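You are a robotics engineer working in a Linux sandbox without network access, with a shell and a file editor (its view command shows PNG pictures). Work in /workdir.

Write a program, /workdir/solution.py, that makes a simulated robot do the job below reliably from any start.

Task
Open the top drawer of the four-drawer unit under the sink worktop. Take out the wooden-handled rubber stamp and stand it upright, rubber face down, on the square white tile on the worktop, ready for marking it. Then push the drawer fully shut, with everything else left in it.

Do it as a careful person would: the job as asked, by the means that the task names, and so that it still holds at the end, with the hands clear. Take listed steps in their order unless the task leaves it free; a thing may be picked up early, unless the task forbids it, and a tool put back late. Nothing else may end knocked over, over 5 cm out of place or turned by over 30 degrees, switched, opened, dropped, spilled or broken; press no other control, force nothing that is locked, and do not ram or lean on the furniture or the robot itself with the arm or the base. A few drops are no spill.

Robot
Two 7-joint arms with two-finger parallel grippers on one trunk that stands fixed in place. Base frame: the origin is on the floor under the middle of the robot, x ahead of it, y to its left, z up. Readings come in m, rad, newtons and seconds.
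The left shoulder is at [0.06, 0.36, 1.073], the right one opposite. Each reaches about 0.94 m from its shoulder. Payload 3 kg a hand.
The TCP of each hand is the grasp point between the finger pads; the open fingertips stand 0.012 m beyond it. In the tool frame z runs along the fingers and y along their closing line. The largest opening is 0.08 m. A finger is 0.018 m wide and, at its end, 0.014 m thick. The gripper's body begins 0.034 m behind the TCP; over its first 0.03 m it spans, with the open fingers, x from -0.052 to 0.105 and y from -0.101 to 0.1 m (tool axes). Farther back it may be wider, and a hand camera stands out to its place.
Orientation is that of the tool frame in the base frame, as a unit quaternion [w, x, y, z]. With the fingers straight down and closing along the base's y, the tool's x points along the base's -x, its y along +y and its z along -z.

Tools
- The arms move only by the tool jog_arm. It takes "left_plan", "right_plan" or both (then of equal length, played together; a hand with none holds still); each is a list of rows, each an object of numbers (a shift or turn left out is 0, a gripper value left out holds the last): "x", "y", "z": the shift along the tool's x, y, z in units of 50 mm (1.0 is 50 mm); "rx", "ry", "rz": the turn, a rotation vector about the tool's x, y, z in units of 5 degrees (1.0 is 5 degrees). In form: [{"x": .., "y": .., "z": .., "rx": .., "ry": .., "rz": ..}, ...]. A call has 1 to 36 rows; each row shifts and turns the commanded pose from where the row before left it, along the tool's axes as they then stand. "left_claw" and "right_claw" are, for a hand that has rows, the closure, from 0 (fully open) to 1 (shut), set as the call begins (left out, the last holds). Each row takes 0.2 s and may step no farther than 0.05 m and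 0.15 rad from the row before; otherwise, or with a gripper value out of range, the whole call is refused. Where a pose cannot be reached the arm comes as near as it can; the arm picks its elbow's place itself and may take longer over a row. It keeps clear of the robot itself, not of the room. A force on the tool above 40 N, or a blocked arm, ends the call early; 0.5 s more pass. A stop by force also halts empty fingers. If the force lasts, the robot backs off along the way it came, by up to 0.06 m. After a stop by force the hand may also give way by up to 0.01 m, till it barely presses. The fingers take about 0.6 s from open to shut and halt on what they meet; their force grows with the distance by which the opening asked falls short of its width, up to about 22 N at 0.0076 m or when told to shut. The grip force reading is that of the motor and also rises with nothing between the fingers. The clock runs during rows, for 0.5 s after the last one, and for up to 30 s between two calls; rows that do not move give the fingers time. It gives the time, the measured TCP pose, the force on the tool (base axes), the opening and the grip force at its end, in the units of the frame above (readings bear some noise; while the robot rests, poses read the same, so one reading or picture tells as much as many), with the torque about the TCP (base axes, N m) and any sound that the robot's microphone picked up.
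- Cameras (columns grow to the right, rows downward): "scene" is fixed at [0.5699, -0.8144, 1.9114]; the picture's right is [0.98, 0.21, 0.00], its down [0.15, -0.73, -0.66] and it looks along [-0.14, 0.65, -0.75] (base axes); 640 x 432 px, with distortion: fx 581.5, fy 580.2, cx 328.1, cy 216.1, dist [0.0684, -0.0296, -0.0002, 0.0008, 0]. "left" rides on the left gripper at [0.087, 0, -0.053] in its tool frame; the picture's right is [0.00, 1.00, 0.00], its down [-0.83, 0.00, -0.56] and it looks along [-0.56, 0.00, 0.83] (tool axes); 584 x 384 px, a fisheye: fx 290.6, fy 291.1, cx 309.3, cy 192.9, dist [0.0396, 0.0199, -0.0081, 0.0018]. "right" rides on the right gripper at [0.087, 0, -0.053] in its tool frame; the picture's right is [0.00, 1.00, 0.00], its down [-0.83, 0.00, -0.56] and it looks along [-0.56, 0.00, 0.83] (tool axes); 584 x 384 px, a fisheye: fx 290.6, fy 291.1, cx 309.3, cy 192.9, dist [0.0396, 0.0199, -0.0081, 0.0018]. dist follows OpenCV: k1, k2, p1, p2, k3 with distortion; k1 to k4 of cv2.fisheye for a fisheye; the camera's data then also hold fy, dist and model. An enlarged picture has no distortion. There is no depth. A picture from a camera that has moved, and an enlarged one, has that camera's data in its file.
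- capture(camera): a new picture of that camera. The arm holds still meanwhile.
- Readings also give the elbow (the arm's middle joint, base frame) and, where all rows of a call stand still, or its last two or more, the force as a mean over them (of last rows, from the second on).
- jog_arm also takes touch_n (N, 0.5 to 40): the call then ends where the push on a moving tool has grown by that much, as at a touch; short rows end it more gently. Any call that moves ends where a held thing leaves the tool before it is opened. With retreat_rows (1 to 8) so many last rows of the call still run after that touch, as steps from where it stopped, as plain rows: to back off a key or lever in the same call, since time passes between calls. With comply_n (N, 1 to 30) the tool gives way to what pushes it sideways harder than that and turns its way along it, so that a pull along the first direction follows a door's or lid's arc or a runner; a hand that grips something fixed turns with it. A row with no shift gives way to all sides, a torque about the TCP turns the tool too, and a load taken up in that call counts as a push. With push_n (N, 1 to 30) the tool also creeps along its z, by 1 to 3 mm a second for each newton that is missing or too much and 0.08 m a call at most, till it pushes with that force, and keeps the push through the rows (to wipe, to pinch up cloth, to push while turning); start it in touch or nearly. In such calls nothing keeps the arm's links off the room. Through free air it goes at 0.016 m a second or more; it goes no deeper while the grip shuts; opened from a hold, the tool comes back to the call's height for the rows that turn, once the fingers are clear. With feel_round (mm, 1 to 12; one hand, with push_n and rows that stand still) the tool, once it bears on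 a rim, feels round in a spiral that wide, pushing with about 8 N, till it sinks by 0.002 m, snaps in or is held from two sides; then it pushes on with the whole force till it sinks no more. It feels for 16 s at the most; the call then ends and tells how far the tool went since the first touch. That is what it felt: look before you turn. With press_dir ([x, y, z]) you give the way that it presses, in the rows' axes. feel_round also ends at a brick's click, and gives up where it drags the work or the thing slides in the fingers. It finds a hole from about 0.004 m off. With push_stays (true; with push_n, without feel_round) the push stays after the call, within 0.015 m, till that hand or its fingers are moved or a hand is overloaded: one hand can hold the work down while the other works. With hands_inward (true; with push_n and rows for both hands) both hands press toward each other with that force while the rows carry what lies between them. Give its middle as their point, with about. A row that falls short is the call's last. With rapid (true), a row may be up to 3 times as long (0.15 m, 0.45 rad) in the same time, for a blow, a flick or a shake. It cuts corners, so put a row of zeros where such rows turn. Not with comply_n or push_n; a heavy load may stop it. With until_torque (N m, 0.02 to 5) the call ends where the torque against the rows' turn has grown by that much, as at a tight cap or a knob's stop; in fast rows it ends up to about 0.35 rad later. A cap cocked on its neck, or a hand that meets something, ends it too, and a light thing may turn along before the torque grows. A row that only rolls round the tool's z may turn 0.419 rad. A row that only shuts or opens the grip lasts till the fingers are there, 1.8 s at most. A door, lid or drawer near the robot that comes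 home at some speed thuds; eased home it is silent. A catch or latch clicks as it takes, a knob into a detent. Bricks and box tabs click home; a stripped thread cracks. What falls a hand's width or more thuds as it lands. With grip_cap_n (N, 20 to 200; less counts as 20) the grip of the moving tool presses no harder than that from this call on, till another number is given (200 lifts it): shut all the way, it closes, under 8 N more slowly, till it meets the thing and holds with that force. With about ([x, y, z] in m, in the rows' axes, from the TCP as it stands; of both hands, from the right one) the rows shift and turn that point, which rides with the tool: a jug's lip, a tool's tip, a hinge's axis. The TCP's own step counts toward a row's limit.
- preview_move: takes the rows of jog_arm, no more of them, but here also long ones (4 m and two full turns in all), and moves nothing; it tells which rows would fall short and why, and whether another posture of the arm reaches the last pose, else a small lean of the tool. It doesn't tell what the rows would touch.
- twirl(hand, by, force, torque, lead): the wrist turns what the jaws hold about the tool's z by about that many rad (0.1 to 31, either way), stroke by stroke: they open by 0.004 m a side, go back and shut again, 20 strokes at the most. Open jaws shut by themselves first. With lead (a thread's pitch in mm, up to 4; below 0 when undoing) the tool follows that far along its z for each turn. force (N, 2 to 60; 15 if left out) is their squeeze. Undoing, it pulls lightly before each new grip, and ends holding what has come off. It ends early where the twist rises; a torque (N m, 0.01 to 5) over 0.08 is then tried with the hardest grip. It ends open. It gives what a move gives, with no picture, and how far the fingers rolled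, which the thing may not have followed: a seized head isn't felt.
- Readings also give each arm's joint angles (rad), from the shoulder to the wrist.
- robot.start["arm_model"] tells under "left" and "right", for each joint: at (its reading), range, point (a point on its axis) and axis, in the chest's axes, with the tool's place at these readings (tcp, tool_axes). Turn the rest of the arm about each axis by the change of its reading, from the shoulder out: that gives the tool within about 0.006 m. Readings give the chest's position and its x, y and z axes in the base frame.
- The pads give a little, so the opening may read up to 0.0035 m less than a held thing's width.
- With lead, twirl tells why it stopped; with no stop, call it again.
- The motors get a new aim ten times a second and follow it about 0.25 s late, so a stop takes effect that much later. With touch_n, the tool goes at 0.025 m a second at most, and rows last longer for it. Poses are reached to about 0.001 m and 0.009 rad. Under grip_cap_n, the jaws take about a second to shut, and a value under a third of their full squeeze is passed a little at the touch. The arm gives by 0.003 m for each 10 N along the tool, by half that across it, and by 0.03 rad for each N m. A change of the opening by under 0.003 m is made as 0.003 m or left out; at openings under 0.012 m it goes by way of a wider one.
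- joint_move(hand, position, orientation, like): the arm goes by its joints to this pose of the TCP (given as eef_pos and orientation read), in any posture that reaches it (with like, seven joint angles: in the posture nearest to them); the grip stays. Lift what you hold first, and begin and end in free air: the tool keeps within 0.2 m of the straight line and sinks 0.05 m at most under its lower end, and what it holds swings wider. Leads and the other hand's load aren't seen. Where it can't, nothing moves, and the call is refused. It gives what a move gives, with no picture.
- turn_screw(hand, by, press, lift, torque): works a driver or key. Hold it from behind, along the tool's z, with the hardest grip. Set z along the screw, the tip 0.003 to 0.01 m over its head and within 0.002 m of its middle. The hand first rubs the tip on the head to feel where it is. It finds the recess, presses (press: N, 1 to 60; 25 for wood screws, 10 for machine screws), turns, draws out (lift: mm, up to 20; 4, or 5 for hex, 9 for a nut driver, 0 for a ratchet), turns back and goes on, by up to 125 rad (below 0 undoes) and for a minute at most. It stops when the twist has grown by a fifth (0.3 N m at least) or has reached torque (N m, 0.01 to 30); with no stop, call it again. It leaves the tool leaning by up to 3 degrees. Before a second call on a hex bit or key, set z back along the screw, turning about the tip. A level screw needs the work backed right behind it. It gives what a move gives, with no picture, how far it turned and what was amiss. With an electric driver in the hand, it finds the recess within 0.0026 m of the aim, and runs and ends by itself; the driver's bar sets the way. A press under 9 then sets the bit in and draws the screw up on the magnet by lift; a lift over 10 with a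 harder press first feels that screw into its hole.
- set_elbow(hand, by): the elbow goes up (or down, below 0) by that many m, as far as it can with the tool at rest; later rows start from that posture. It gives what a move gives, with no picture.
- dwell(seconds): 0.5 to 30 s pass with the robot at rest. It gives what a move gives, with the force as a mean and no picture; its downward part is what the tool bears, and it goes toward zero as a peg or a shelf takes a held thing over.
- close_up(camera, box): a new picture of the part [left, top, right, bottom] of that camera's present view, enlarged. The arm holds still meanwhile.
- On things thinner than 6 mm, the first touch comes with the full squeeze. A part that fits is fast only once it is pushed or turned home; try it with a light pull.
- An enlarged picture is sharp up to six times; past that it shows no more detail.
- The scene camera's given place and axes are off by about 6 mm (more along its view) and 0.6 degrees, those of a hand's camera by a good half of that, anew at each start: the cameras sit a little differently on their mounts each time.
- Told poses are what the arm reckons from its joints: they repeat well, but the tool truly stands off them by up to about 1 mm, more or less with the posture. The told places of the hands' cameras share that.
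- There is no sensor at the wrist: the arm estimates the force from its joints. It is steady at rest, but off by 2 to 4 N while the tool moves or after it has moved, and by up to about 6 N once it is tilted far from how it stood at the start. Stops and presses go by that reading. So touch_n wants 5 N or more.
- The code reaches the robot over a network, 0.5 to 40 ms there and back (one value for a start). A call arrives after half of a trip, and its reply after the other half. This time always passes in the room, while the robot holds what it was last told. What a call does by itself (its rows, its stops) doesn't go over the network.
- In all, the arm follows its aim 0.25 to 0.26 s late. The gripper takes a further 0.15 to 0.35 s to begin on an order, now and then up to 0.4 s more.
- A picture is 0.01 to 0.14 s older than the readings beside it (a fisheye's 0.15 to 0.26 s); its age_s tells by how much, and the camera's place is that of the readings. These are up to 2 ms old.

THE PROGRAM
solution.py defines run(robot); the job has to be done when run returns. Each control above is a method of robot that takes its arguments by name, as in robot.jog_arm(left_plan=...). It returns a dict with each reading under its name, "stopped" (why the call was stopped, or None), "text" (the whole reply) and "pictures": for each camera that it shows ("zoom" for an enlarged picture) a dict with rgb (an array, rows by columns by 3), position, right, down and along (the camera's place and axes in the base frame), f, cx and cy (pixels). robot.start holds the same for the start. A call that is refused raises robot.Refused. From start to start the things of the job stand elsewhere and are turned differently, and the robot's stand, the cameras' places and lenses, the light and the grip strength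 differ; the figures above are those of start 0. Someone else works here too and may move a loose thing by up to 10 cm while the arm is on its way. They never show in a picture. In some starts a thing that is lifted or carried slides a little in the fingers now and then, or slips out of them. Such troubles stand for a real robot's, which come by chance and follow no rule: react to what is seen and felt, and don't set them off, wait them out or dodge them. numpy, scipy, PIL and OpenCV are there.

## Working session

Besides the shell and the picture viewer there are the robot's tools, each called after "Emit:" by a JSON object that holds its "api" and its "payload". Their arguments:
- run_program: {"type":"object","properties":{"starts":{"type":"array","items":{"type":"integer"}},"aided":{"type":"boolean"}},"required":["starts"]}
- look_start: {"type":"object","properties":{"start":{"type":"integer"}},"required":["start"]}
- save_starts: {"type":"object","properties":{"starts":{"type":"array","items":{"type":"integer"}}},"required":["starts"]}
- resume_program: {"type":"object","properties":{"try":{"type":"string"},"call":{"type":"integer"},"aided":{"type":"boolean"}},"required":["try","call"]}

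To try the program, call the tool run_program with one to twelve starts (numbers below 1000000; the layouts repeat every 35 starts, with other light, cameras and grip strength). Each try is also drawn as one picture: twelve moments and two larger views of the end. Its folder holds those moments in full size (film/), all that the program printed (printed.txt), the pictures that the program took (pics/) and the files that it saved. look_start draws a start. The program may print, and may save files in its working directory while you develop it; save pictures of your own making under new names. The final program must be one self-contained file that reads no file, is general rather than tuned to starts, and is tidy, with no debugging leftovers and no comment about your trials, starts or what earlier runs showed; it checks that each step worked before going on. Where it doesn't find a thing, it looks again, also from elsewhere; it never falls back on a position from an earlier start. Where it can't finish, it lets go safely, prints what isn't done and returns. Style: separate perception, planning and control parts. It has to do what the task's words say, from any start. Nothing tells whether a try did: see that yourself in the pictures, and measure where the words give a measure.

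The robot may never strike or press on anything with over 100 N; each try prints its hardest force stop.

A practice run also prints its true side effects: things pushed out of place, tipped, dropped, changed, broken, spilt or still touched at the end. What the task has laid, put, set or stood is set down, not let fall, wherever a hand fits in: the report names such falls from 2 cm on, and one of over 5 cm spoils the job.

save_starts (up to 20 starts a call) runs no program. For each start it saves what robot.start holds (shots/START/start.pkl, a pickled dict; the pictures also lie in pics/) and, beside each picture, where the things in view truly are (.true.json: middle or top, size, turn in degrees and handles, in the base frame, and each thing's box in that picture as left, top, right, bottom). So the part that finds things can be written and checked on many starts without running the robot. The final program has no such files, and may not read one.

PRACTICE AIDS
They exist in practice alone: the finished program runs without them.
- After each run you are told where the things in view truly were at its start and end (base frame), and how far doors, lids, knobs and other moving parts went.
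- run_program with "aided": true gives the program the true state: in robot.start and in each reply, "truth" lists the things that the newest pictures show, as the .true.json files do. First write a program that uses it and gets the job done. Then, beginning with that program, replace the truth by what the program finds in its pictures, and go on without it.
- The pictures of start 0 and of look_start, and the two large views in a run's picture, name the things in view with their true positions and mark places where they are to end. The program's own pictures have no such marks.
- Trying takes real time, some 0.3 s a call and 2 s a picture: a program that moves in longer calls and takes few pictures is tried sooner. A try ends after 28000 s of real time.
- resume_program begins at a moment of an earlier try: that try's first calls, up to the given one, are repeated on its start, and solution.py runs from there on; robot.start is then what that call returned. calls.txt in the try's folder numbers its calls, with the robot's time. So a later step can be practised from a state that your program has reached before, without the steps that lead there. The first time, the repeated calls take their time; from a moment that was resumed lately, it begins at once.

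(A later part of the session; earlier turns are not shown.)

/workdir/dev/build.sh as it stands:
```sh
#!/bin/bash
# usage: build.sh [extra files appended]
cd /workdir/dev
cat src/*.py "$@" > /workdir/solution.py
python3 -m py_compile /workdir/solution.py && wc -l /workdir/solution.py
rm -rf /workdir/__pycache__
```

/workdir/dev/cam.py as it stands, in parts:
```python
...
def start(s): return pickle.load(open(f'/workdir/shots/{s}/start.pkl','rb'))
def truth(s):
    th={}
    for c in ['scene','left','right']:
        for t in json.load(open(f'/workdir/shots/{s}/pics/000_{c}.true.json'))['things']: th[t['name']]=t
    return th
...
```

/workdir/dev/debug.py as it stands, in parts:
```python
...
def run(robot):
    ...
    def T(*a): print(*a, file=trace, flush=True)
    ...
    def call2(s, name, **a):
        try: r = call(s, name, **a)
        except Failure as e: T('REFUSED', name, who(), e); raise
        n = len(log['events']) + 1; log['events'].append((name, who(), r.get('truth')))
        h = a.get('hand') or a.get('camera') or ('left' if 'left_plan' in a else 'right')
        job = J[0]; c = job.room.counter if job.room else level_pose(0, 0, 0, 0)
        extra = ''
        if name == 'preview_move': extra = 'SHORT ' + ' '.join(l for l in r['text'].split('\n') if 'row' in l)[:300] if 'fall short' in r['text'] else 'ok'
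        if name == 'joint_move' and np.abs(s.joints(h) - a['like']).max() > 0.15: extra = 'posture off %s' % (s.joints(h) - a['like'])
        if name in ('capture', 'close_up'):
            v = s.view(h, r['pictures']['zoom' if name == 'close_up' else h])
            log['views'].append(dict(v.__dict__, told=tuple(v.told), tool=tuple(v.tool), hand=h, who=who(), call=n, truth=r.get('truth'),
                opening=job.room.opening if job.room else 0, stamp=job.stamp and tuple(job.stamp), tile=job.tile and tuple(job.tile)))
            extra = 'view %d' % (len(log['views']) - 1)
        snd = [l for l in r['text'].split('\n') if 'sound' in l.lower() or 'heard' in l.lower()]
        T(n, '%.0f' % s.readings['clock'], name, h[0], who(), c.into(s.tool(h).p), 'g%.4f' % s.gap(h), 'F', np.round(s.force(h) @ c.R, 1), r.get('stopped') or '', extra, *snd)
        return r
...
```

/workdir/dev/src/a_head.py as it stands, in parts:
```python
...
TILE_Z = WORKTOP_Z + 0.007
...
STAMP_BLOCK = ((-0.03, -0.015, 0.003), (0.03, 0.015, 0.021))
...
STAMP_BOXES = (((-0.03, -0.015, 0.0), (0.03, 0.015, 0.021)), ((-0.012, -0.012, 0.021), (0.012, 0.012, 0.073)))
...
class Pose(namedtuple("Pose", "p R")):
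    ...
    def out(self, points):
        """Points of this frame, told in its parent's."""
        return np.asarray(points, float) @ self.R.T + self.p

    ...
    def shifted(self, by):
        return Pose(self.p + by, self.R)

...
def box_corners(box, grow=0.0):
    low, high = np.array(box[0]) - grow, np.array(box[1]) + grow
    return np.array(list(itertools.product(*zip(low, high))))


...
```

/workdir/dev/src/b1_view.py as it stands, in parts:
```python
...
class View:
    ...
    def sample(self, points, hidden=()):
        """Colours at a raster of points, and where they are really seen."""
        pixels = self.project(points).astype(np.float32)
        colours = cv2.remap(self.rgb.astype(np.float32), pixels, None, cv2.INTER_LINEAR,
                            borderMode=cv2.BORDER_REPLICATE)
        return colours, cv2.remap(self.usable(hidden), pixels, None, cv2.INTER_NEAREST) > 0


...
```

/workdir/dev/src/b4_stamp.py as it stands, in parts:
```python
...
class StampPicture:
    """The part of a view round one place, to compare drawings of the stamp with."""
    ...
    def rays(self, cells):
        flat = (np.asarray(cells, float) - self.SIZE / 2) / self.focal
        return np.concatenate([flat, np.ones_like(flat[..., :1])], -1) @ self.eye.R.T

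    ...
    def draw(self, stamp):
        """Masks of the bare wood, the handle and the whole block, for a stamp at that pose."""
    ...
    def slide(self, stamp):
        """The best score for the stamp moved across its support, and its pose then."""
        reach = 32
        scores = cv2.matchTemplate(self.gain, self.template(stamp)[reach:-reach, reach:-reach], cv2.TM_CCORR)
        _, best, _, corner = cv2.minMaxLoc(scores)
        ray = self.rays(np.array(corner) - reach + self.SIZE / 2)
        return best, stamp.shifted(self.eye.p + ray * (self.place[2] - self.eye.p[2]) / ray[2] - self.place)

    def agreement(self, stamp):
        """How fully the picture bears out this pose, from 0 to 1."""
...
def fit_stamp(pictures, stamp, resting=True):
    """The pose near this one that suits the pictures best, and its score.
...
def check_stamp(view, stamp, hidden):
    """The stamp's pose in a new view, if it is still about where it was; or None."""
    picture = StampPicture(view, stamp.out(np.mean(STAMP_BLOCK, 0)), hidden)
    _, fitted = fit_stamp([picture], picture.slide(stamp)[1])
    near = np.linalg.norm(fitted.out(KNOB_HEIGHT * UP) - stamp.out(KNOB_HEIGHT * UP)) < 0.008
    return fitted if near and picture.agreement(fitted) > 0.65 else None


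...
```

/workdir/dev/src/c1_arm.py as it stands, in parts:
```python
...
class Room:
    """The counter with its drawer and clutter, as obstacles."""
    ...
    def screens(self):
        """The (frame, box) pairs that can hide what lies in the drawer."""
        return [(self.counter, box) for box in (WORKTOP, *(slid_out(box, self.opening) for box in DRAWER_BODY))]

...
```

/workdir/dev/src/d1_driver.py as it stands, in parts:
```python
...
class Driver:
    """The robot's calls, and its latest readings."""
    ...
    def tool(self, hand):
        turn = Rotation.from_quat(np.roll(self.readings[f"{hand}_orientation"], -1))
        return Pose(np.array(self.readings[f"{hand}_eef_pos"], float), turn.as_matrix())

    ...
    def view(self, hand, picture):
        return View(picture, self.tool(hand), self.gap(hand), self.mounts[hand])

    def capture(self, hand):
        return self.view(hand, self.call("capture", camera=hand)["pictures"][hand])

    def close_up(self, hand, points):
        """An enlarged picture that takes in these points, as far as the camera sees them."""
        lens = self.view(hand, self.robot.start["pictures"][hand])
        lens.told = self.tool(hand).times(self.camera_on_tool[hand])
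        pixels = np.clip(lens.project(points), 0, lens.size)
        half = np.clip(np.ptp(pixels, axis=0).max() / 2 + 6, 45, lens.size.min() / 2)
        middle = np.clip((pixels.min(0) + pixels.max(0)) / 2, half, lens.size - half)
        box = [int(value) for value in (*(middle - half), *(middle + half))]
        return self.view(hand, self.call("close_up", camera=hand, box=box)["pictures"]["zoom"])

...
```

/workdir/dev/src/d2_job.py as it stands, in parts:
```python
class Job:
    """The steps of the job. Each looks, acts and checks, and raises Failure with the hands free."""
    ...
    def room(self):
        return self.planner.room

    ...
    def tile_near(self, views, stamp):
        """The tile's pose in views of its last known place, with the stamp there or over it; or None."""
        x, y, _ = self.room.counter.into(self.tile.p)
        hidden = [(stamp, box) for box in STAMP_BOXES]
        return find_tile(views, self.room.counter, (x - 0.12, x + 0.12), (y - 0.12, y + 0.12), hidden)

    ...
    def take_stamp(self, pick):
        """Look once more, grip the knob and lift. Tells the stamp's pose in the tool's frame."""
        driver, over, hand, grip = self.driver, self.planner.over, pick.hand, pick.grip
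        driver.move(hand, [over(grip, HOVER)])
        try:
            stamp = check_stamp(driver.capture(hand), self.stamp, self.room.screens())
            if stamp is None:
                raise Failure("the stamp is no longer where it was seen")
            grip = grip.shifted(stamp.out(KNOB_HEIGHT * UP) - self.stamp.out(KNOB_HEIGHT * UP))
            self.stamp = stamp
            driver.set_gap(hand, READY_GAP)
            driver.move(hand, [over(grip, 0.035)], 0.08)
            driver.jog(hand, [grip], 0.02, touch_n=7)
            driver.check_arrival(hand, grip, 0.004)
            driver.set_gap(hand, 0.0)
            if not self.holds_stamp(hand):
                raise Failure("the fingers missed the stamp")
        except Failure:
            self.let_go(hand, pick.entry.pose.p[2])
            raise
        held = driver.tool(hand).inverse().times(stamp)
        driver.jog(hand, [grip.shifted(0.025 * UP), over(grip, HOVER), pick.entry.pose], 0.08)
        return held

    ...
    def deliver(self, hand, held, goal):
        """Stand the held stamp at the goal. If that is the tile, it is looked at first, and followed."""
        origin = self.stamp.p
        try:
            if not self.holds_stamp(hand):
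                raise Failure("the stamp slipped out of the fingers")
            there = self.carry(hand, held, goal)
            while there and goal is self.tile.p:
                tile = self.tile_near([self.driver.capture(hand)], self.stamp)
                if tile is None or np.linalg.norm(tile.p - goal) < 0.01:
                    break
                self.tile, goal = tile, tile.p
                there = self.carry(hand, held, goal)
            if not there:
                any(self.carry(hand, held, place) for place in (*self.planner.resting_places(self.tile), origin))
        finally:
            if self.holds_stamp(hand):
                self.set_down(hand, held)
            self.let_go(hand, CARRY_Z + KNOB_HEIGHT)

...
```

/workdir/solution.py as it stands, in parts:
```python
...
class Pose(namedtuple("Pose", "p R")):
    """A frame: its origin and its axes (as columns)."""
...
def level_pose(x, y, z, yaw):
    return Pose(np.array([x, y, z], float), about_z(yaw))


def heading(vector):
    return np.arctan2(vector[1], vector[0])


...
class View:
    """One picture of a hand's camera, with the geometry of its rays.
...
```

```bash
cd /workdir/runs; grep -v joint_move 013_start1/trace.txt | cut -c1-210 | sed 's/stand_stamp\///; s/move_stamp\///; s/slide_drawer\///' | head -135
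```

```text
2 3 capture r survey [ 0.375 -0.263  1.293] g0.0800 F [-1.3 -0.9 -0.6]  view 0
4 4 capture l survey [0.374 0.262 1.293] g0.0800 F [ 0.4  0.4 -0.6]  view 1
    find_counter [0.68  0.159 0.   ] base [0.68, 0.159] yaw 0.0 up 1.00 
7 10 close_up r survey [-0.016  0.018  1.167] g0.0800 F [-1.1 -0.9 -0.9]  view 2
9 13 close_up r survey [-0.059 -0.091  1.157] g0.0800 F [-1.2 -0.5 -0.3]  view 3
11 16 close_up r survey [ 0.035 -0.16   1.167] g0.0800 F [-2.5 -0.2 -2. ]  view 4
14 21 close_up l survey [0.055 0.043 1.196] g0.0800 F [-0.5  0.4  0. ]  view 5
16 23 close_up l survey [-0.014 -0.007  1.195] g0.0800 F [ 0.7  1.2 -0.8]  view 6
18 26 close_up l survey [ 0.039 -0.073  1.196] g0.0800 F [ 1.1  1.  -0.1]  view 7
    refine_counter [-0.001  0.007  0.   ] base [0.6788, 0.1658] yaw -0.3 up 1.00 [0.321 0.18  0.72  1.997 0.18  0.289 0.08  0.343 0.067 0.492 2.902 0.376]
    find_tile [ 0.185 -0.175  0.917] base [0.8652, -0.0162] yaw 39.7 up 1.00 0.6508891
20 30 close_up l open_drawer/measure_opening/views_of [-0.053 -0.     1.07 ] g0.0800 F [ 0.2 -0.3  0. ]  view 8
    find_opening 0.0019 0.21237734
23 40 preview_move r open_drawer/slide_drawer [-0.068 -0.045  1.01 ] g0.0800 F [-6.1 -1.  -3. ]  ok
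24 41 jog_arm r open_drawer/slide_drawer [-0.068 -0.045  1.01 ] g0.0380 F [-5.5 -1.6 -3.2]  
25 43 jog_arm r open_drawer/slide_drawer [-0.068 -0.044  0.811] g0.0380 F [-6.4 -2.1 -3. ]  
    hold ('right', 1, 0.0, -0.045, 0.5) False
26 45 jog_arm r open_drawer/take_handle [-0.003 -0.045  0.805] g0.0380 F [-6.1 -0.5 -2.2]  
27 47 jog_arm r open_drawer/take_handle [-0.003 -0.045  0.805] g0.0116 F [-5.3 -1.1 -1.5]  
28 49 jog_arm r open_drawer/slide_leg/slide [-0.093 -0.046  0.805] g0.0116 F [-2.7 -3.6 -2.8]  
    hold ('right', 1, 0.0, -0.045, 0.5) True
29 51 jog_arm r open_drawer/take_handle [-0.093 -0.045  0.805] g0.0376 F [-5.1 -1.2 -1.9]  
30 52 jog_arm r open_drawer/take_handle [-0.092 -0.045  0.806] g0.0376 F [-4.7 -0.6 -3.5]  
31 54 jog_arm r open_drawer/take_handle [-0.091 -0.045  0.807] g0.0116 F [-3.9 -0.9 -0.5]  
32 58 jog_arm r open_drawer/slide_leg/slide [-0.304 -0.047  0.807] g0.0116 F [-2.1 -3.2 -2.3]  
33 59 jog_arm r open_drawer/slide_drawer [-0.303 -0.045  0.807] g0.0376 F [-4.9 -1.6 -2.7]  
34 60 jog_arm r open_drawer/slide_drawer [-0.334 -0.045  0.823] g0.0376 F [-4.6 -2.5 -2.9]  
35 62 jog_arm r open_drawer/slide_drawer [-0.334 -0.044  0.933] g0.0376 F [-5.4 -0.7 -2.2]  
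38 69 close_up l open_drawer/measure_opening/views_of [-0.287  0.     1.074] g0.0800 F [-0.8  0.4 -1.4]  view 9
    find_opening 0.3033 0.23223928
40 71 close_up l locate_stamp/views_of [-0.103  0.004  1.052] g0.0800 F [-0.9  1.1 -0.8]  view 10
    find_stamp [-0.189  0.137  0.767] base [0.4903, 0.3041] yaw 142.4 up 1.00 0.79 
42 74 close_up l locate_stamp/views_of [-0.103 -0.006  1.052] g0.0800 F [-0.8  0.2 -1.1]  view 11
    find_stamp [-0.19   0.137  0.767] base [0.4897, 0.3038] yaw 145.5 up 1.00 0.77 
    reconcile [-0.19   0.137  0.767] base [0.4891, 0.3035] yaw 144.2 up 1.00 
44 84 preview_move l move_stamp [-0.154  0.138  1.036] g0.0800 F [-0.3 -0.7 -0.3]  ok
    pick left (-0.45, -0.42) 1.49 room 8.4
45 85 jog_arm l take_stamp [-0.154  0.139  0.902] g0.0800 F [-1.   0.1  0.5]  
46 85 capture l take_stamp [-0.154  0.139  0.902] g0.0800 F [-1.   0.1  0.5]  view 12
    check_stamp [-0.193  0.132  0.767] base [0.486, 0.2991] yaw 169.0 up 1.00 
47 87 jog_arm l take_stamp [-0.154  0.139  0.901] g0.0380 F [-1.   0.2  0.1]  
48 88 jog_arm l take_stamp [-0.174  0.133  0.867] g0.0380 F [-0.1  0.9  0.6]  
49 91 jog_arm l take_stamp [-0.19   0.132  0.832] g0.0380 F [-0.4  1.4  1. ]  
50 92 jog_arm l take_stamp [-0.188  0.132  0.835] g0.0264 F [0.6 1.3 7.8]  
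51 96 jog_arm l take_stamp [-0.155  0.138  1.032] g0.0256 F [-0.8 -0.1  0. ]  
52 96 preview_move l deliver/carry [-0.155  0.138  1.032] g0.0256 F [-0.8 -0.1  0. ]  ok
53 104 jog_arm l deliver/carry [ 0.172 -0.17   1.037] g0.0256 F [ 0.4  1.6 -0.9]  
54 106 jog_arm l deliver/carry [ 0.182 -0.18   1.055] g0.0256 F [ 0.4  0.1 -1.7]  
55 107 jog_arm l deliver/carry [ 0.182 -0.178  1.056] g0.0256 F [ 0.3 -0.3 -1.9]  
56 107 capture l deliver [ 0.182 -0.178  1.056] g0.0256 F [ 0.3 -0.3 -1.9]  view 13
    find_tile [ 0.191 -0.178  0.917] base [0.8688, -0.0128] yaw 43.7 up 1.00 0.5587966
57 110 jog_arm l deliver/set_down [ 0.183 -0.178  1.005] g0.0256 F [ 0.4  0.9 -1. ]  
58 114 jog_arm l deliver/set_down [ 0.183 -0.177  0.987] g0.0256 F [ 0.7  0.7 -1.1] stopped in row 21 (left hand): the force on the tool changed by as much as was asked; the commanded pos
59 116 jog_arm l deliver/let_go [ 0.183 -0.177  0.987] g0.0376 F [ 0.6  0.5 -1.3]  
60 117 jog_arm l deliver/let_go [ 0.169 -0.178  1.016] g0.0376 F [ 1.   1.2 -1.2]  
61 118 jog_arm l deliver/let_go [ 0.162 -0.18   1.031] g0.0376 F [ 0.9  0.2 -0.9]  
64 128 jog_arm r locate_stamp/views_of [ 0.055 -0.228  1.15 ] g0.0796 F [-1.7 -1.4  0.2]  
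65 128 close_up r locate_stamp/views_of [ 0.055 -0.228  1.15 ] g0.0796 F [-1.7 -1.4  0.2]  view 14
    find_stamp [ 0.192 -0.183  0.917] base [0.8699, -0.018] yaw -19.5 up 1.00 0.90 
67 131 close_up r locate_stamp/views_of [ 0.015 -0.117  1.117] g0.0796 F [-2.4 -0.6 -0.3]  view 15
    find_stamp [ 0.192 -0.183  0.917] base [0.8698, -0.0178] yaw 156.1 up 1.00 0.91 
    reconcile [ 0.192 -0.183  0.917] base [0.8699, -0.0177] yaw -23.1 up 1.00 
    find_tile [ 0.259 -0.101  0.917] base [0.937, 0.0635] yaw 43.7 up 1.00 0.17159112
70 143 preview_move l move_stamp [ 0.188 -0.182  1.081] g0.0376 F [ 0.9  0.6 -0.6]  ok
    pick left (-1.0, 0.0) 0.40 room 35.5
71 144 jog_arm l take_stamp [ 0.187 -0.182  1.05 ] g0.0376 F [1.  2.2 0. ]  
72 144 capture l take_stamp [ 0.187 -0.182  1.05 ] g0.0376 F [1.  2.2 0. ]  view 16
    check_stamp [ 0.191 -0.18   0.917] base [0.8692, -0.0154] yaw -25.9 up 1.00 
73 145 jog_arm l take_stamp [ 0.187 -0.182  1.051] g0.0376 F [0.9 2.2 0.2]  
74 146 jog_arm l take_stamp [ 0.187 -0.181  1.015] g0.0376 F [1.3 0.9 0.4]  
75 149 jog_arm l take_stamp [ 0.187 -0.18   0.981] g0.0376 F [1.1 0.5 0.9]  
76 150 jog_arm l take_stamp [ 0.187 -0.18   0.981] g0.0256 F [1.3 0.6 1. ]  
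77 152 jog_arm l take_stamp [ 0.188 -0.182  1.08 ] g0.0256 F [ 1.4  0.5 -0.1]  
78 152 preview_move l deliver/carry [ 0.188 -0.182  1.08 ] g0.0256 F [ 1.4  0.5 -0.1]  ok
79 155 jog_arm l deliver/carry [ 0.254 -0.101  1.053] g0.0256 F [ 1.1  1.5 -0.4]  
80 156 jog_arm l deliver/carry [ 0.255 -0.101  1.051] g0.0256 F [ 1.2  1.7 -0.4]  
81 156 capture l deliver [ 0.255 -0.101  1.051] g0.0256 F [ 1.2  1.7 -0.4]  view 17
    find_tile [ 0.29  -0.07   0.917] base [0.9684, 0.0947] yaw -0.3 up 1.00 0.21079704
82 156 preview_move l deliver/carry [ 0.255 -0.101  1.051] g0.0256 F [ 1.2  1.7 -0.4]  ok
83 161 jog_arm l deliver/carry [ 0.076 -0.054  1.045] g0.0256 F [ 0.9  1.2 -0.4]  
84 161 jog_arm l deliver/carry [ 0.076 -0.055  1.044] g0.0256 F [ 0.2  1.2 -0.7]  
85 164 jog_arm l deliver/set_down [ 0.076 -0.056  0.994] g0.0256 F [ 1.  -0.4 -0.4]  
86 168 jog_arm l deliver/set_down [ 0.076 -0.055  0.975] g0.0256 F [1.  0.8 1. ] stopped in row 20 (left hand): the force on the tool changed by as much as was asked; the commanded pose n
87 170 jog_arm l deliver/let_go [ 0.076 -0.055  0.975] g0.0376 F [0.9 0.6 0.6]  
88 171 jog_arm l deliver/let_go [ 0.076 -0.055  1.005] g0.0376 F [ 2.   0.8 -0.8]  
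89 172 jog_arm l deliver/let_go [ 0.077 -0.056  1.031] g0.0376 F [1.1 1.1 0. ]  
91 177 jog_arm l locate_stamp/views_of [-0.006 -0.087  1.165] g0.0796 F [ 0.3  0.8 -1.2]  
92 177 close_up l locate_stamp/views_of [-0.006 -0.087  1.165] g0.0796 F [ 0.3  0.8 -1.2]  view 18
    find_stamp [ 0.082 -0.06   0.91 ] base [0.7601, 0.1053] yaw 157.6 up 1.00 0.89 
94 180 close_up l locate_stamp/views_of [-0.007 -0.024  1.165] g0.0796 F [0.3 0.4 0.1]  view 19
    find_stamp [ 0.081 -0.061  0.91 ] base [0.7595, 0.1043] yaw 154.2 up 1.00 0.93 
    reconcile [ 0.081 -0.061  0.91 ] base [0.7594, 0.1042] yaw 154.6 up 1.00 
    find_tile [ 0.186 -0.181  0.917] base [0.8639, -0.0158] yaw 39.7 up 1.00 0.76573473
97 199 preview_move r move_stamp [ 0.078 -0.061  1.075] g0.0796 F [-3.2 -0.8 -1.5]  ok
    pick right (-0.6, 0.0) 0.24 room 49.6
98 200 jog_arm r take_stamp [ 0.078 -0.061  1.045] g0.0796 F [-3.4 -0.5 -1.5]  
99 200 capture r take_stamp [ 0.078 -0.061  1.045] g0.0796 F [-3.4 -0.5 -1.5]  view 20
    check_stamp [ 0.08  -0.059  0.91 ] base [0.7585, 0.1066] yaw 152.2 up 1.00 
100 202 jog_arm r take_stamp [ 0.078 -0.061  1.045] g0.0380 F [-2.8 -0.4 -1.6]  
101 203 jog_arm r take_stamp [ 0.077 -0.058  1.011] g0.0380 F [-3.6  0.2 -2.1]  
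102 205 jog_arm r take_stamp [ 0.077 -0.059  0.974] g0.0380 F [-2.7 -0.4 -1.5]  
103 207 jog_arm r take_stamp [ 0.078 -0.059  0.975] g0.0256 F [-3.8 -0.3 -0.8]  
104 209 jog_arm r take_stamp [ 0.078 -0.06   1.075] g0.0256 F [-2.7 -1.  -2. ]  
105 209 preview_move r deliver/carry [ 0.078 -0.06   1.075] g0.0256 F [-2.7 -1.  -2. ]  ok
106 212 jog_arm r deliver/carry [ 0.184 -0.182  1.052] g0.0256 F [-2.7 -1.1 -1.9]  
107 212 jog_arm r deliver/carry [ 0.184 -0.181  1.052] g0.0256 F [-2.7 -0.9 -1.8]  
108 212 capture r deliver [ 0.184 -0.181  1.052] g0.0256 F [-2.7 -0.9 -1.8]  view 21
    find_tile [ 0.188 -0.179  0.917] base [0.8663, -0.014] yaw 37.7 up 1.00 0.42621973
109 215 jog_arm r deliver/set_down [ 0.184 -0.181  1.001] g0.0256 F [-2.6 -1.3 -0.9]  
110 220 jog_arm r deliver/set_down [ 0.184 -0.181  0.982] g0.0256 F [-3.  -1.2 -0.8] stopped in row 22 (right hand): the force on the tool changed by as much as was asked; the commanded p
111 222 jog_arm r deliver/let_go [ 0.184 -0.181  0.982] g0.0376 F [-3.3 -1.1 -1.2]  
112 223 jog_arm r deliver/let_go [ 0.184 -0.181  1.012] g0.0376 F [-3.6 -0.3 -2.8]  
113 224 jog_arm r deliver/let_go [ 0.183 -0.181  1.031] g0.0376 F [-3.  -1.3 -1.6]  
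115 230 jog_arm r locate_stamp/views_of [ 0.054 -0.228  1.148] g0.0800 F [-0.6  0.1 -0.2]  
116 230 close_up r locate_stamp/views_of [ 0.054 -0.228  1.148] g0.0800 F [-0.6  0.1 -0.2]  view 22
    find_stamp [ 0.187 -0.182  0.917] base [0.865, -0.0172] yaw -10.0 up 1.00 0.91 
118 233 close_up r locate_stamp/views_of [ 0.014 -0.117  1.116] g0.0800 F [-0.5 -0.8 -0.6]  view 23
    find_stamp [ 0.189 -0.181  0.917] base [0.8672, -0.0158] yaw 167.7 up 1.00 0.92 
    reconcile [ 0.189 -0.181  0.917] base [0.8672, -0.0158] yaw 169.0 up 1.00 
    find_tile [ 0.222 -0.151  0.917] base [0.9001, 0.0142] yaw 39.7 up 1.00 0.17381418
121 249 preview_move l move_stamp [ 0.185 -0.181  1.081] g0.0796 F [1.5 0.7 0. ]  ok
    pick left (-0.8, 0.0) 0.32 room 50.8
122 250 jog_arm l take_stamp [ 0.186 -0.18   1.052] g0.0796 F [ 1.6 -0.3  0. ]  
123 250 capture l take_stamp [ 0.186 -0.18   1.052] g0.0796 F [ 1.6 -0.3  0. ]  view 24
    check_stamp [ 0.188 -0.18   0.917] base [0.866, -0.0152] yaw 167.8 up 1.00 
124 251 jog_arm l take_stamp [ 0.186 -0.179  1.051] g0.0376 F [ 1.7 -0.1 -0.5]  
125 252 jog_arm l take_stamp [ 0.184 -0.18   1.016] g0.0376 F [2.4 0.1 0.2]  
126 255 jog_arm l take_stamp [ 0.184 -0.18   0.981] g0.0376 F [1.6 0.7 0.3]  
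127 256 jog_arm l take_stamp [ 0.184 -0.18   0.981] g0.0252 F [1.6 0.7 0.4]  
128 258 jog_arm l take_stamp [ 0.185 -0.179  1.081] g0.0252 F [ 0.7  1.  -0.5]  
129 258 preview_move l deliver/carry [ 0.185 -0.179  1.081] g0.0252 F [ 0.7  1.  -0.5]  ok
130 261 jog_arm l deliver/carry [ 0.219 -0.15   1.052] g0.0252 F [ 0.5  0.6 -0.7]  
131 262 jog_arm l deliver/carry [ 0.219 -0.149  1.052] g0.0252 F [ 0.8  0.6 -0.5]  
132 262 capture l deliver [ 0.219 -0.149  1.052] g0.0252 F [ 0.8  0.6 -0.5]  view 25
    find_tile [ 0.247 -0.115  0.917] base [0.9255, 0.0495] yaw 61.7 up 1.00 0.23001474
```

```bash
cd /workdir/dev; cat > lv.py <<'E'
import pickle,glob,time,sys,re
from cam import start,truth
exec(open('/workdir/solution.py').read().split('# ---- dev only')[0])
np.set_printoptions(precision=4,suppress=True,linewidth=200)
def load(run):
    log=pickle.load(open(f'/workdir/runs/{run}/log.pkl','rb'))
    def un(v):
        w=View.__new__(View);w.__dict__.update(v);w.told=Pose(*v['told']);w.tool=Pose(*v['tool']);w.mount=log['mounts'][v['hand']]
        for k in('stamp','tile'):
            if v.get(k): setattr(w,k,Pose(*v[k]))
        return w
    log['views']=[un(v) for v in log['views']];log['start']=[un(v) for v in log['start']]
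    log['counter']=log['counter'] and Pose(*log['counter']);s=log['s']=int(run.split('start')[1])
    log['T']=truth(s%35);dr=log['T']['top worktop drawer'];log['true_counter']=level_pose(*dr['handles'][0][:2],0,heading(-np.array(dr['axis'])))
    return log
def mont(ims,cols,w,out='/tmp/m.png'):
    ims=[np.clip(i,0,255).astype(np.uint8) for i in ims];ims=[cv2.cvtColor(i,cv2.COLOR_GRAY2RGB) if i.ndim==2 else i for i in ims]
    ims=[cv2.resize(i,(w,int(round(i.shape[0]*w/i.shape[1]))),interpolation=cv2.INTER_AREA if i.shape[1]>w else cv2.INTER_LINEAR) for i in ims]
    h=max(i.shape[0] for i in ims);rows=-(-len(ims)//cols);M=np.zeros((rows*h,cols*w,3),np.uint8)
    for k,i in enumerate(ims): M[k//cols*h:k//cols*h+i.shape[0],k%cols*w:k%cols*w+w]=i
    cv2.imwrite(out,M[...,::-1])
if __name__=='__main__':
    ims=[]
    for a in sys.argv[3:]:
        run,ks=a.split(':');L=load(run);ims+=[L['views'][int(k)].rgb for k in ks.split(',')]
    mont(ims,int(sys.argv[1]),int(sys.argv[2]))
E
grep -E "view |find_|reconc|check_st|pick" ../runs/013_start9/trace.txt | sed -E 's/.*(view [0-9]+).*/\1/; s/base \[[^]]*\]//' | tr '\n' ' ' | sed 's/view/\nview/g' | tr -s ' ' | cut -c1-230 | head -32; python3 lv.py 3 480 013_start1:10,12,13,14,15,21
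```

```text
view 0 
view 1 find_counter [0.77 0.065 0. ] yaw -1.5 up 1.00 
view 2 
view 3 
view 4 
view 5 
view 6 
view 7 find_tile [ 0.091 -0.155 0.917] yaw 41.9 up 1.00 0.6224584 
view 8 find_opening 0.0027 0.1758307 
view 9 find_opening 0.3016 0.2098001 
view 10 find_stamp [-0.171 0.058 0.767] yaw 70.5 up 1.00 0.89 
view 11 find_stamp [-0.169 0.06 0.767] yaw 70.0 up 1.00 0.92 reconcile [-0.17 0.059 0.767] yaw 68.5 up 1.00 pick right (-0.45, 0.15) 0.41 room 19.1 
view 12 check_stamp None 
view 13 find_stamp [-0.172 0.059 0.767] yaw 70.5 up 1.00 0.89 
view 14 find_stamp [-0.172 0.059 0.767] yaw 68.8 up 1.00 0.94 reconcile [-0.172 0.059 0.767] yaw 69.7 up 1.00 pick right (-0.45, 0.15) 0.41 room 19.6 
view 15 check_stamp None 
view 16 find_stamp [-0.172 0.059 0.767] yaw 67.9 up 1.00 0.89 
view 17 find_stamp [-0.172 0.058 0.767] yaw 69.8 up 1.00 0.93 reconcile [-0.172 0.059 0.767] yaw 68.7 up 1.00 pick right (0.0, -0.3) 0.45 room 22.1 
view 18 check_stamp [-0.173 0.06 0.767] yaw 65.7 up 1.00 
view 19 find_tile [ 0.08 -0.16 0.917] yaw 39.9 up 1.00 0.33776915 
view 20 find_stamp [ 0.08 -0.16 0.917] yaw 144.8 up 1.00 0.86 
view 21 find_stamp [ 0.081 -0.159 0.917] yaw 144.9 up 1.00 0.89 reconcile [ 0.08 -0.159 0.917] yaw 144.9 up 1.00 find_tile [ 0.185 -0.176 0.917] yaw 59.9 up 1.00 0.144691 pick right (-1.0, 0.0) 0.40 room 49.0 
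view 22 check_stamp [ 0.08 -0.157 0.917] yaw 143.1 up 1.00 
view 23 find_tile [ 0.226 -0.18 0.917] yaw 81.9 up 1.00 0.28360626 
view 24 find_stamp [ 0.083 -0.036 0.91 ] yaw 158.9 up 1.00 0.88 
view 25 find_stamp [ 0.083 -0.035 0.91 ] yaw 158.9 up 1.00 0.92 reconcile [ 0.084 -0.036 0.91 ] yaw 158.0 up 1.00 find_tile [ 0.22 -0.18 0.917] yaw 83.9 up 1.00 0.20907639 pick left (-1.0, 0.0) 0.40 room 42.0 
view 26 check_stamp [ 0.079 -0.035 0.91 ] yaw 158.0 up 1.00 
view 27 find_stamp [ 0.162 -0.014 0.91 ] yaw 164.3 up 1.00 0.82 
view 28 find_stamp [ 0.162 -0.013 0.91 ] yaw 158.9 up 1.00 0.90 reconcile [ 0.162 -0.014 0.91 ] yaw 159.4 up 1.00 find_tile [ 0.22 -0.173 0.917] yaw 83.9 up 1.00 0.2323457 pick left (-1.0, 0.0) 1.23 room 13.3 
view 29 check_stamp [ 0.159 -0.015 0.91 ] yaw 158.2 up 1.00 
view 30 find_stamp [ 0.083 -0.035 0.91 ] yaw 157.8 up 1.00 0.88 
```

View /tmp/m.png

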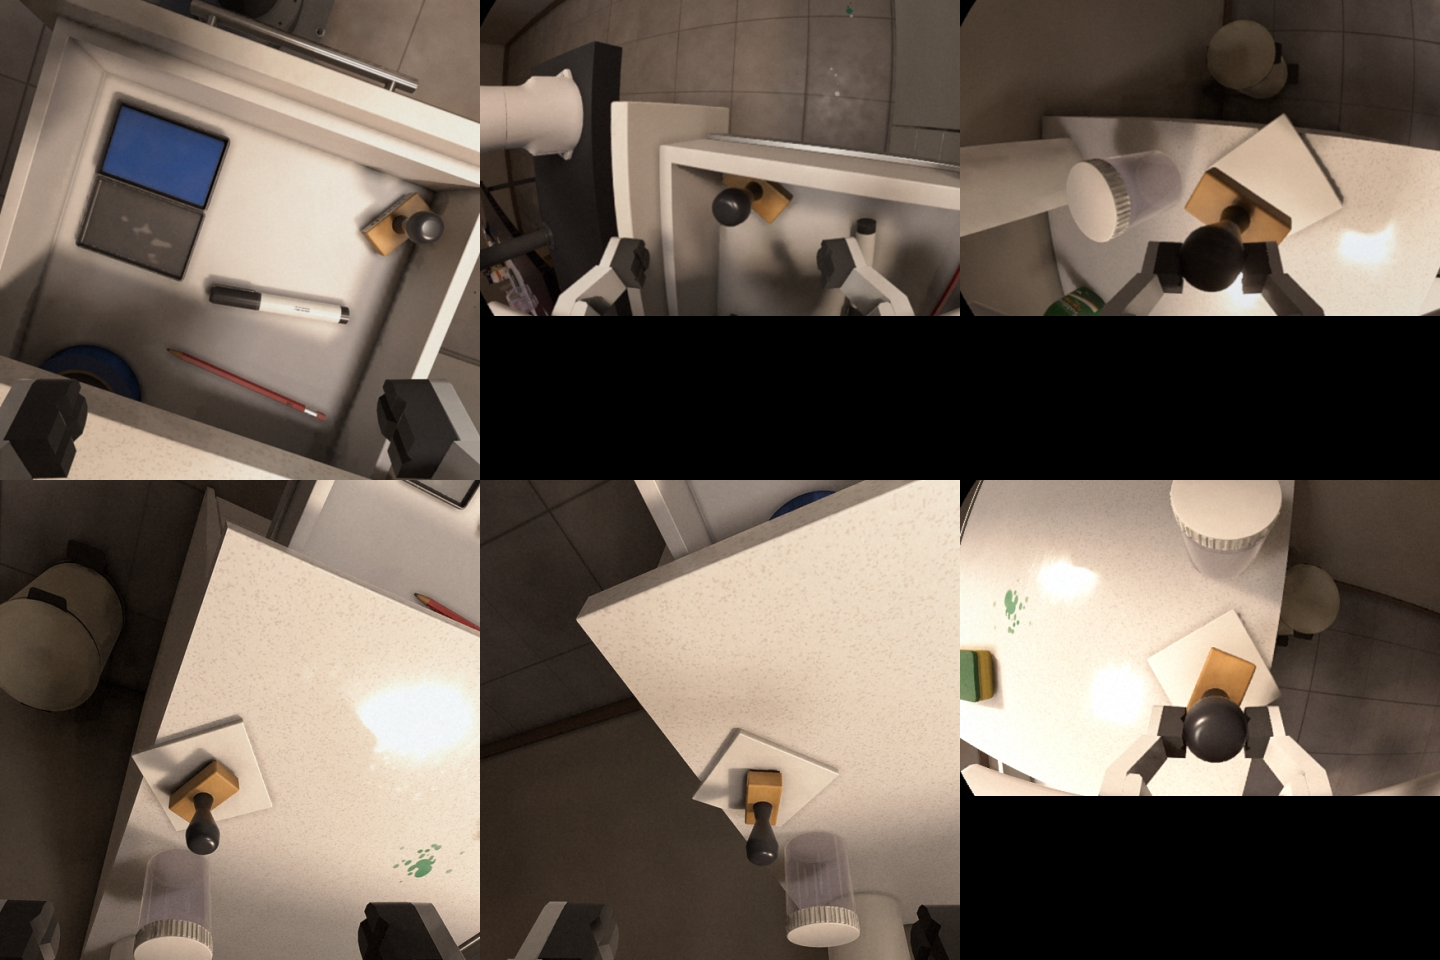

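```bash
cd /workdir/dev; cat > t17.py <<'E'
from lv import *
def show(v,stamp,hidden,fit=None):
    p=StampPicture(v,stamp.out(np.mean(STAMP_BLOCK,0)),hidden)
    col,_=v.sample(p.eye.p+p.rays(np.dstack(np.indices((p.SIZE,)*2)[::-1])))
    col=col*255/np.percentile(col,99)
    a=cv2.resize(np.clip(col*(0.5+0.5*p.seen[...,None]),0,255).astype(np.uint8),None,fx=2,fy=2)
    for st,c in((stamp,(0,255,0)),(fit,(255,0,255))):
        if st is None: continue
        for m in p.draw(st):
            cs,_=cv2.findContours(cv2.resize(m.astype(np.uint8),None,fx=2,fy=2,interpolation=0),cv2.RETR_LIST,cv2.CHAIN_APPROX_NONE);cv2.drawContours(a,cs,-1,c,1)
    return a,255*np.dstack([p.orange,p.dark,0.3*p.seen]),p
if __name__=='__main__':
  ims=[];ms=[]
  for a in sys.argv[1:]:
    run,ks=a.split(':');L=load(run)
    for k in map(int,ks.split(',')):
        v=L['views'][k];hid=Room(L['counter'],v.opening).screens()
        p=StampPicture(v,v.stamp.out(np.mean(STAMP_BLOCK,0)),hid);_,f=fit_stamp([p],p.slide(v.stamp)[1])
        a,m,p=show(v,v.stamp,hid,f);ims.append(a);ms.append(m);print(k,p.agreement(v.stamp),p.agreement(f),f.p-v.stamp.p)
  mont(ims+ms,len(ims),400)
E
python3 t17.py 013_start9:12,18,26 013_start1:12
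```

```text
12 0.55946 0.6238856 [-0.003   0.0012  0.    ]
18 0.67667425 0.687195 [-0.0012  0.0007  0.    ]
26 0.61994535 0.9335761 [-0.0046  0.0002  0.    ]
12 0.92521137 0.8566897 [-0.0031 -0.0044  0.    ]
```

View /tmp/m.png

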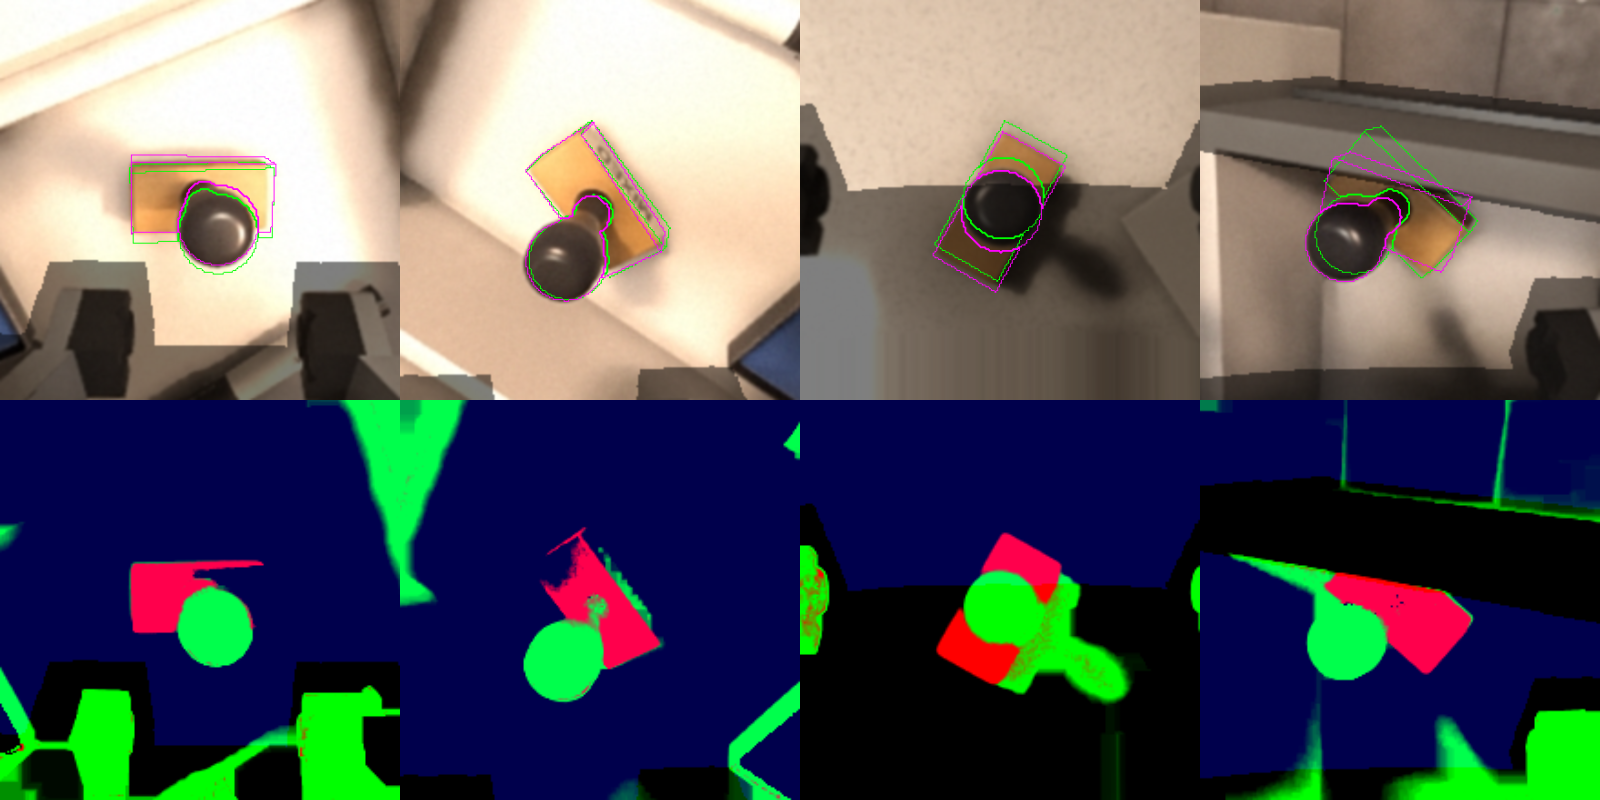

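```bash
cd /workdir/dev; python3 - <<'E'
def sub(f,a,b):
    s=open(f).read(); assert s.count(a)==1,(f,a,s.count(a)); open(f,'w').write(s.replace(a,b))
sub('src/d1_driver.py','''    def capture(self, hand):
        return self.view(hand, self.call("capture", camera=hand)["pictures"][hand])
''','''    def shoot(self, hand, name, **arguments):
        self.call("dwell", seconds=0.5)     # a picture is older than its readings
        picture, = self.call(name, camera=hand, **arguments)["pictures"].values()
        return self.view(hand, picture)

    def capture(self, hand):
        return self.shoot(hand, "capture")
''')
sub('src/d1_driver.py','''self.view(hand, self.call("close_up", camera=hand, box=box)["pictures"]["zoom"])''','''self.shoot(hand, "close_up", box=box)''')
sub('src/d2_job.py','''            stamp = check_stamp(driver.capture(hand), self.stamp, self.room.screens())
''','''            view = driver.close_up(hand, self.stamp.out(box_corners(STAMP_BOXES[1], 0.035)))
            stamp = check_stamp(view, self.stamp, self.room.screens())
''')
sub('src/d2_job.py','''                tile = self.tile_near([self.driver.capture(hand)], self.stamp)
''','''                view = self.driver.close_up(hand, goal + box_corners(((-0.15, -0.15, 0), (0.15, 0.15, 0))))
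                tile = self.tile_near([view], self.stamp)
''')
sub('debug.py',"        T(n, '%.0f'","        if name != 'dwell': T(n, '%.0f'")
E
cat > aided.py <<'E'
_run2 = run
def run(robot):
    TR = {t['name']: t for t in robot.start['truth']}
    call = Driver.call
    def call3(s, name, **a):
        if name == 'dwell' and s.__dict__.get('last') == 'jog_arm' and s.__dict__.setdefault('n', 0) < 1 and s.__dict__.get('hov'):
            s.n += 1; import pickle
            a0 = robot.capture(camera=s.h); robot.dwell(seconds=1.0); a1 = robot.capture(camera=s.h)
            pickle.dump([a0['pictures'][s.h], a1['pictures'][s.h]], open('age.pkl', 'wb'))
        r = call(s, name, **a); s.last = name
        if name == 'jog_arm': s.h = 'left' if 'left_plan' in a else 'right'
        for t in r.get('truth') or []: TR[t['name']] = t
        s.hov = 'rubber stamp' in TR and name == 'jog_arm' and 'left_claw' not in a and 'right_claw' not in a and s.tool(s.h).p[2] < 0.92
        return r
    Driver.call = call3
    def true_tile(): t = TR['blank tile']; return level_pose(*t['centre'][:2], TILE_Z, np.radians(t.get('turn', t.get('turn_deg', 0))))
    tn = Job.tile_near
    def tn2(s, views, stamp): tn(s, views, stamp); return true_tile()
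    Job.tile_near = tn2
    cs = check_stamp
    def cs2(view, stamp, hidden):
        r = cs(view, stamp, hidden); t = np.array(TR['rubber stamp']['centre'])
        if np.linalg.norm(t - stamp.out([0, 0, 0.037])) > 0.01: return None
        return stamp.shifted((t - stamp.out([0, 0, 0.037])) * [1, 1, 0])
    globals()['check_stamp'] = cs2
    _run2(robot)
E
python3 -c "
from cam import truth
print(truth(0)['blank tile'])"; ./build.sh debug.py aided.py
```

```text
{'name': 'blank tile', 'centre': [0.697, 0.066, 0.913], 'size': [0.1, 0.1, 0.007], 'yaw': -123.0, 'tilt': 0, 'foot_top_z': [0.91, 0.917], 'box': [461, 221, 546, 293]}
1680 /workdir/solution.py
```

```bash
cd /workdir/dev; sed -i "s/t.get('turn', t.get('turn_deg', 0))/t['yaw']/" aided.py; ./build.sh debug.py aided.py
```

```text
1680 /workdir/solution.py
```

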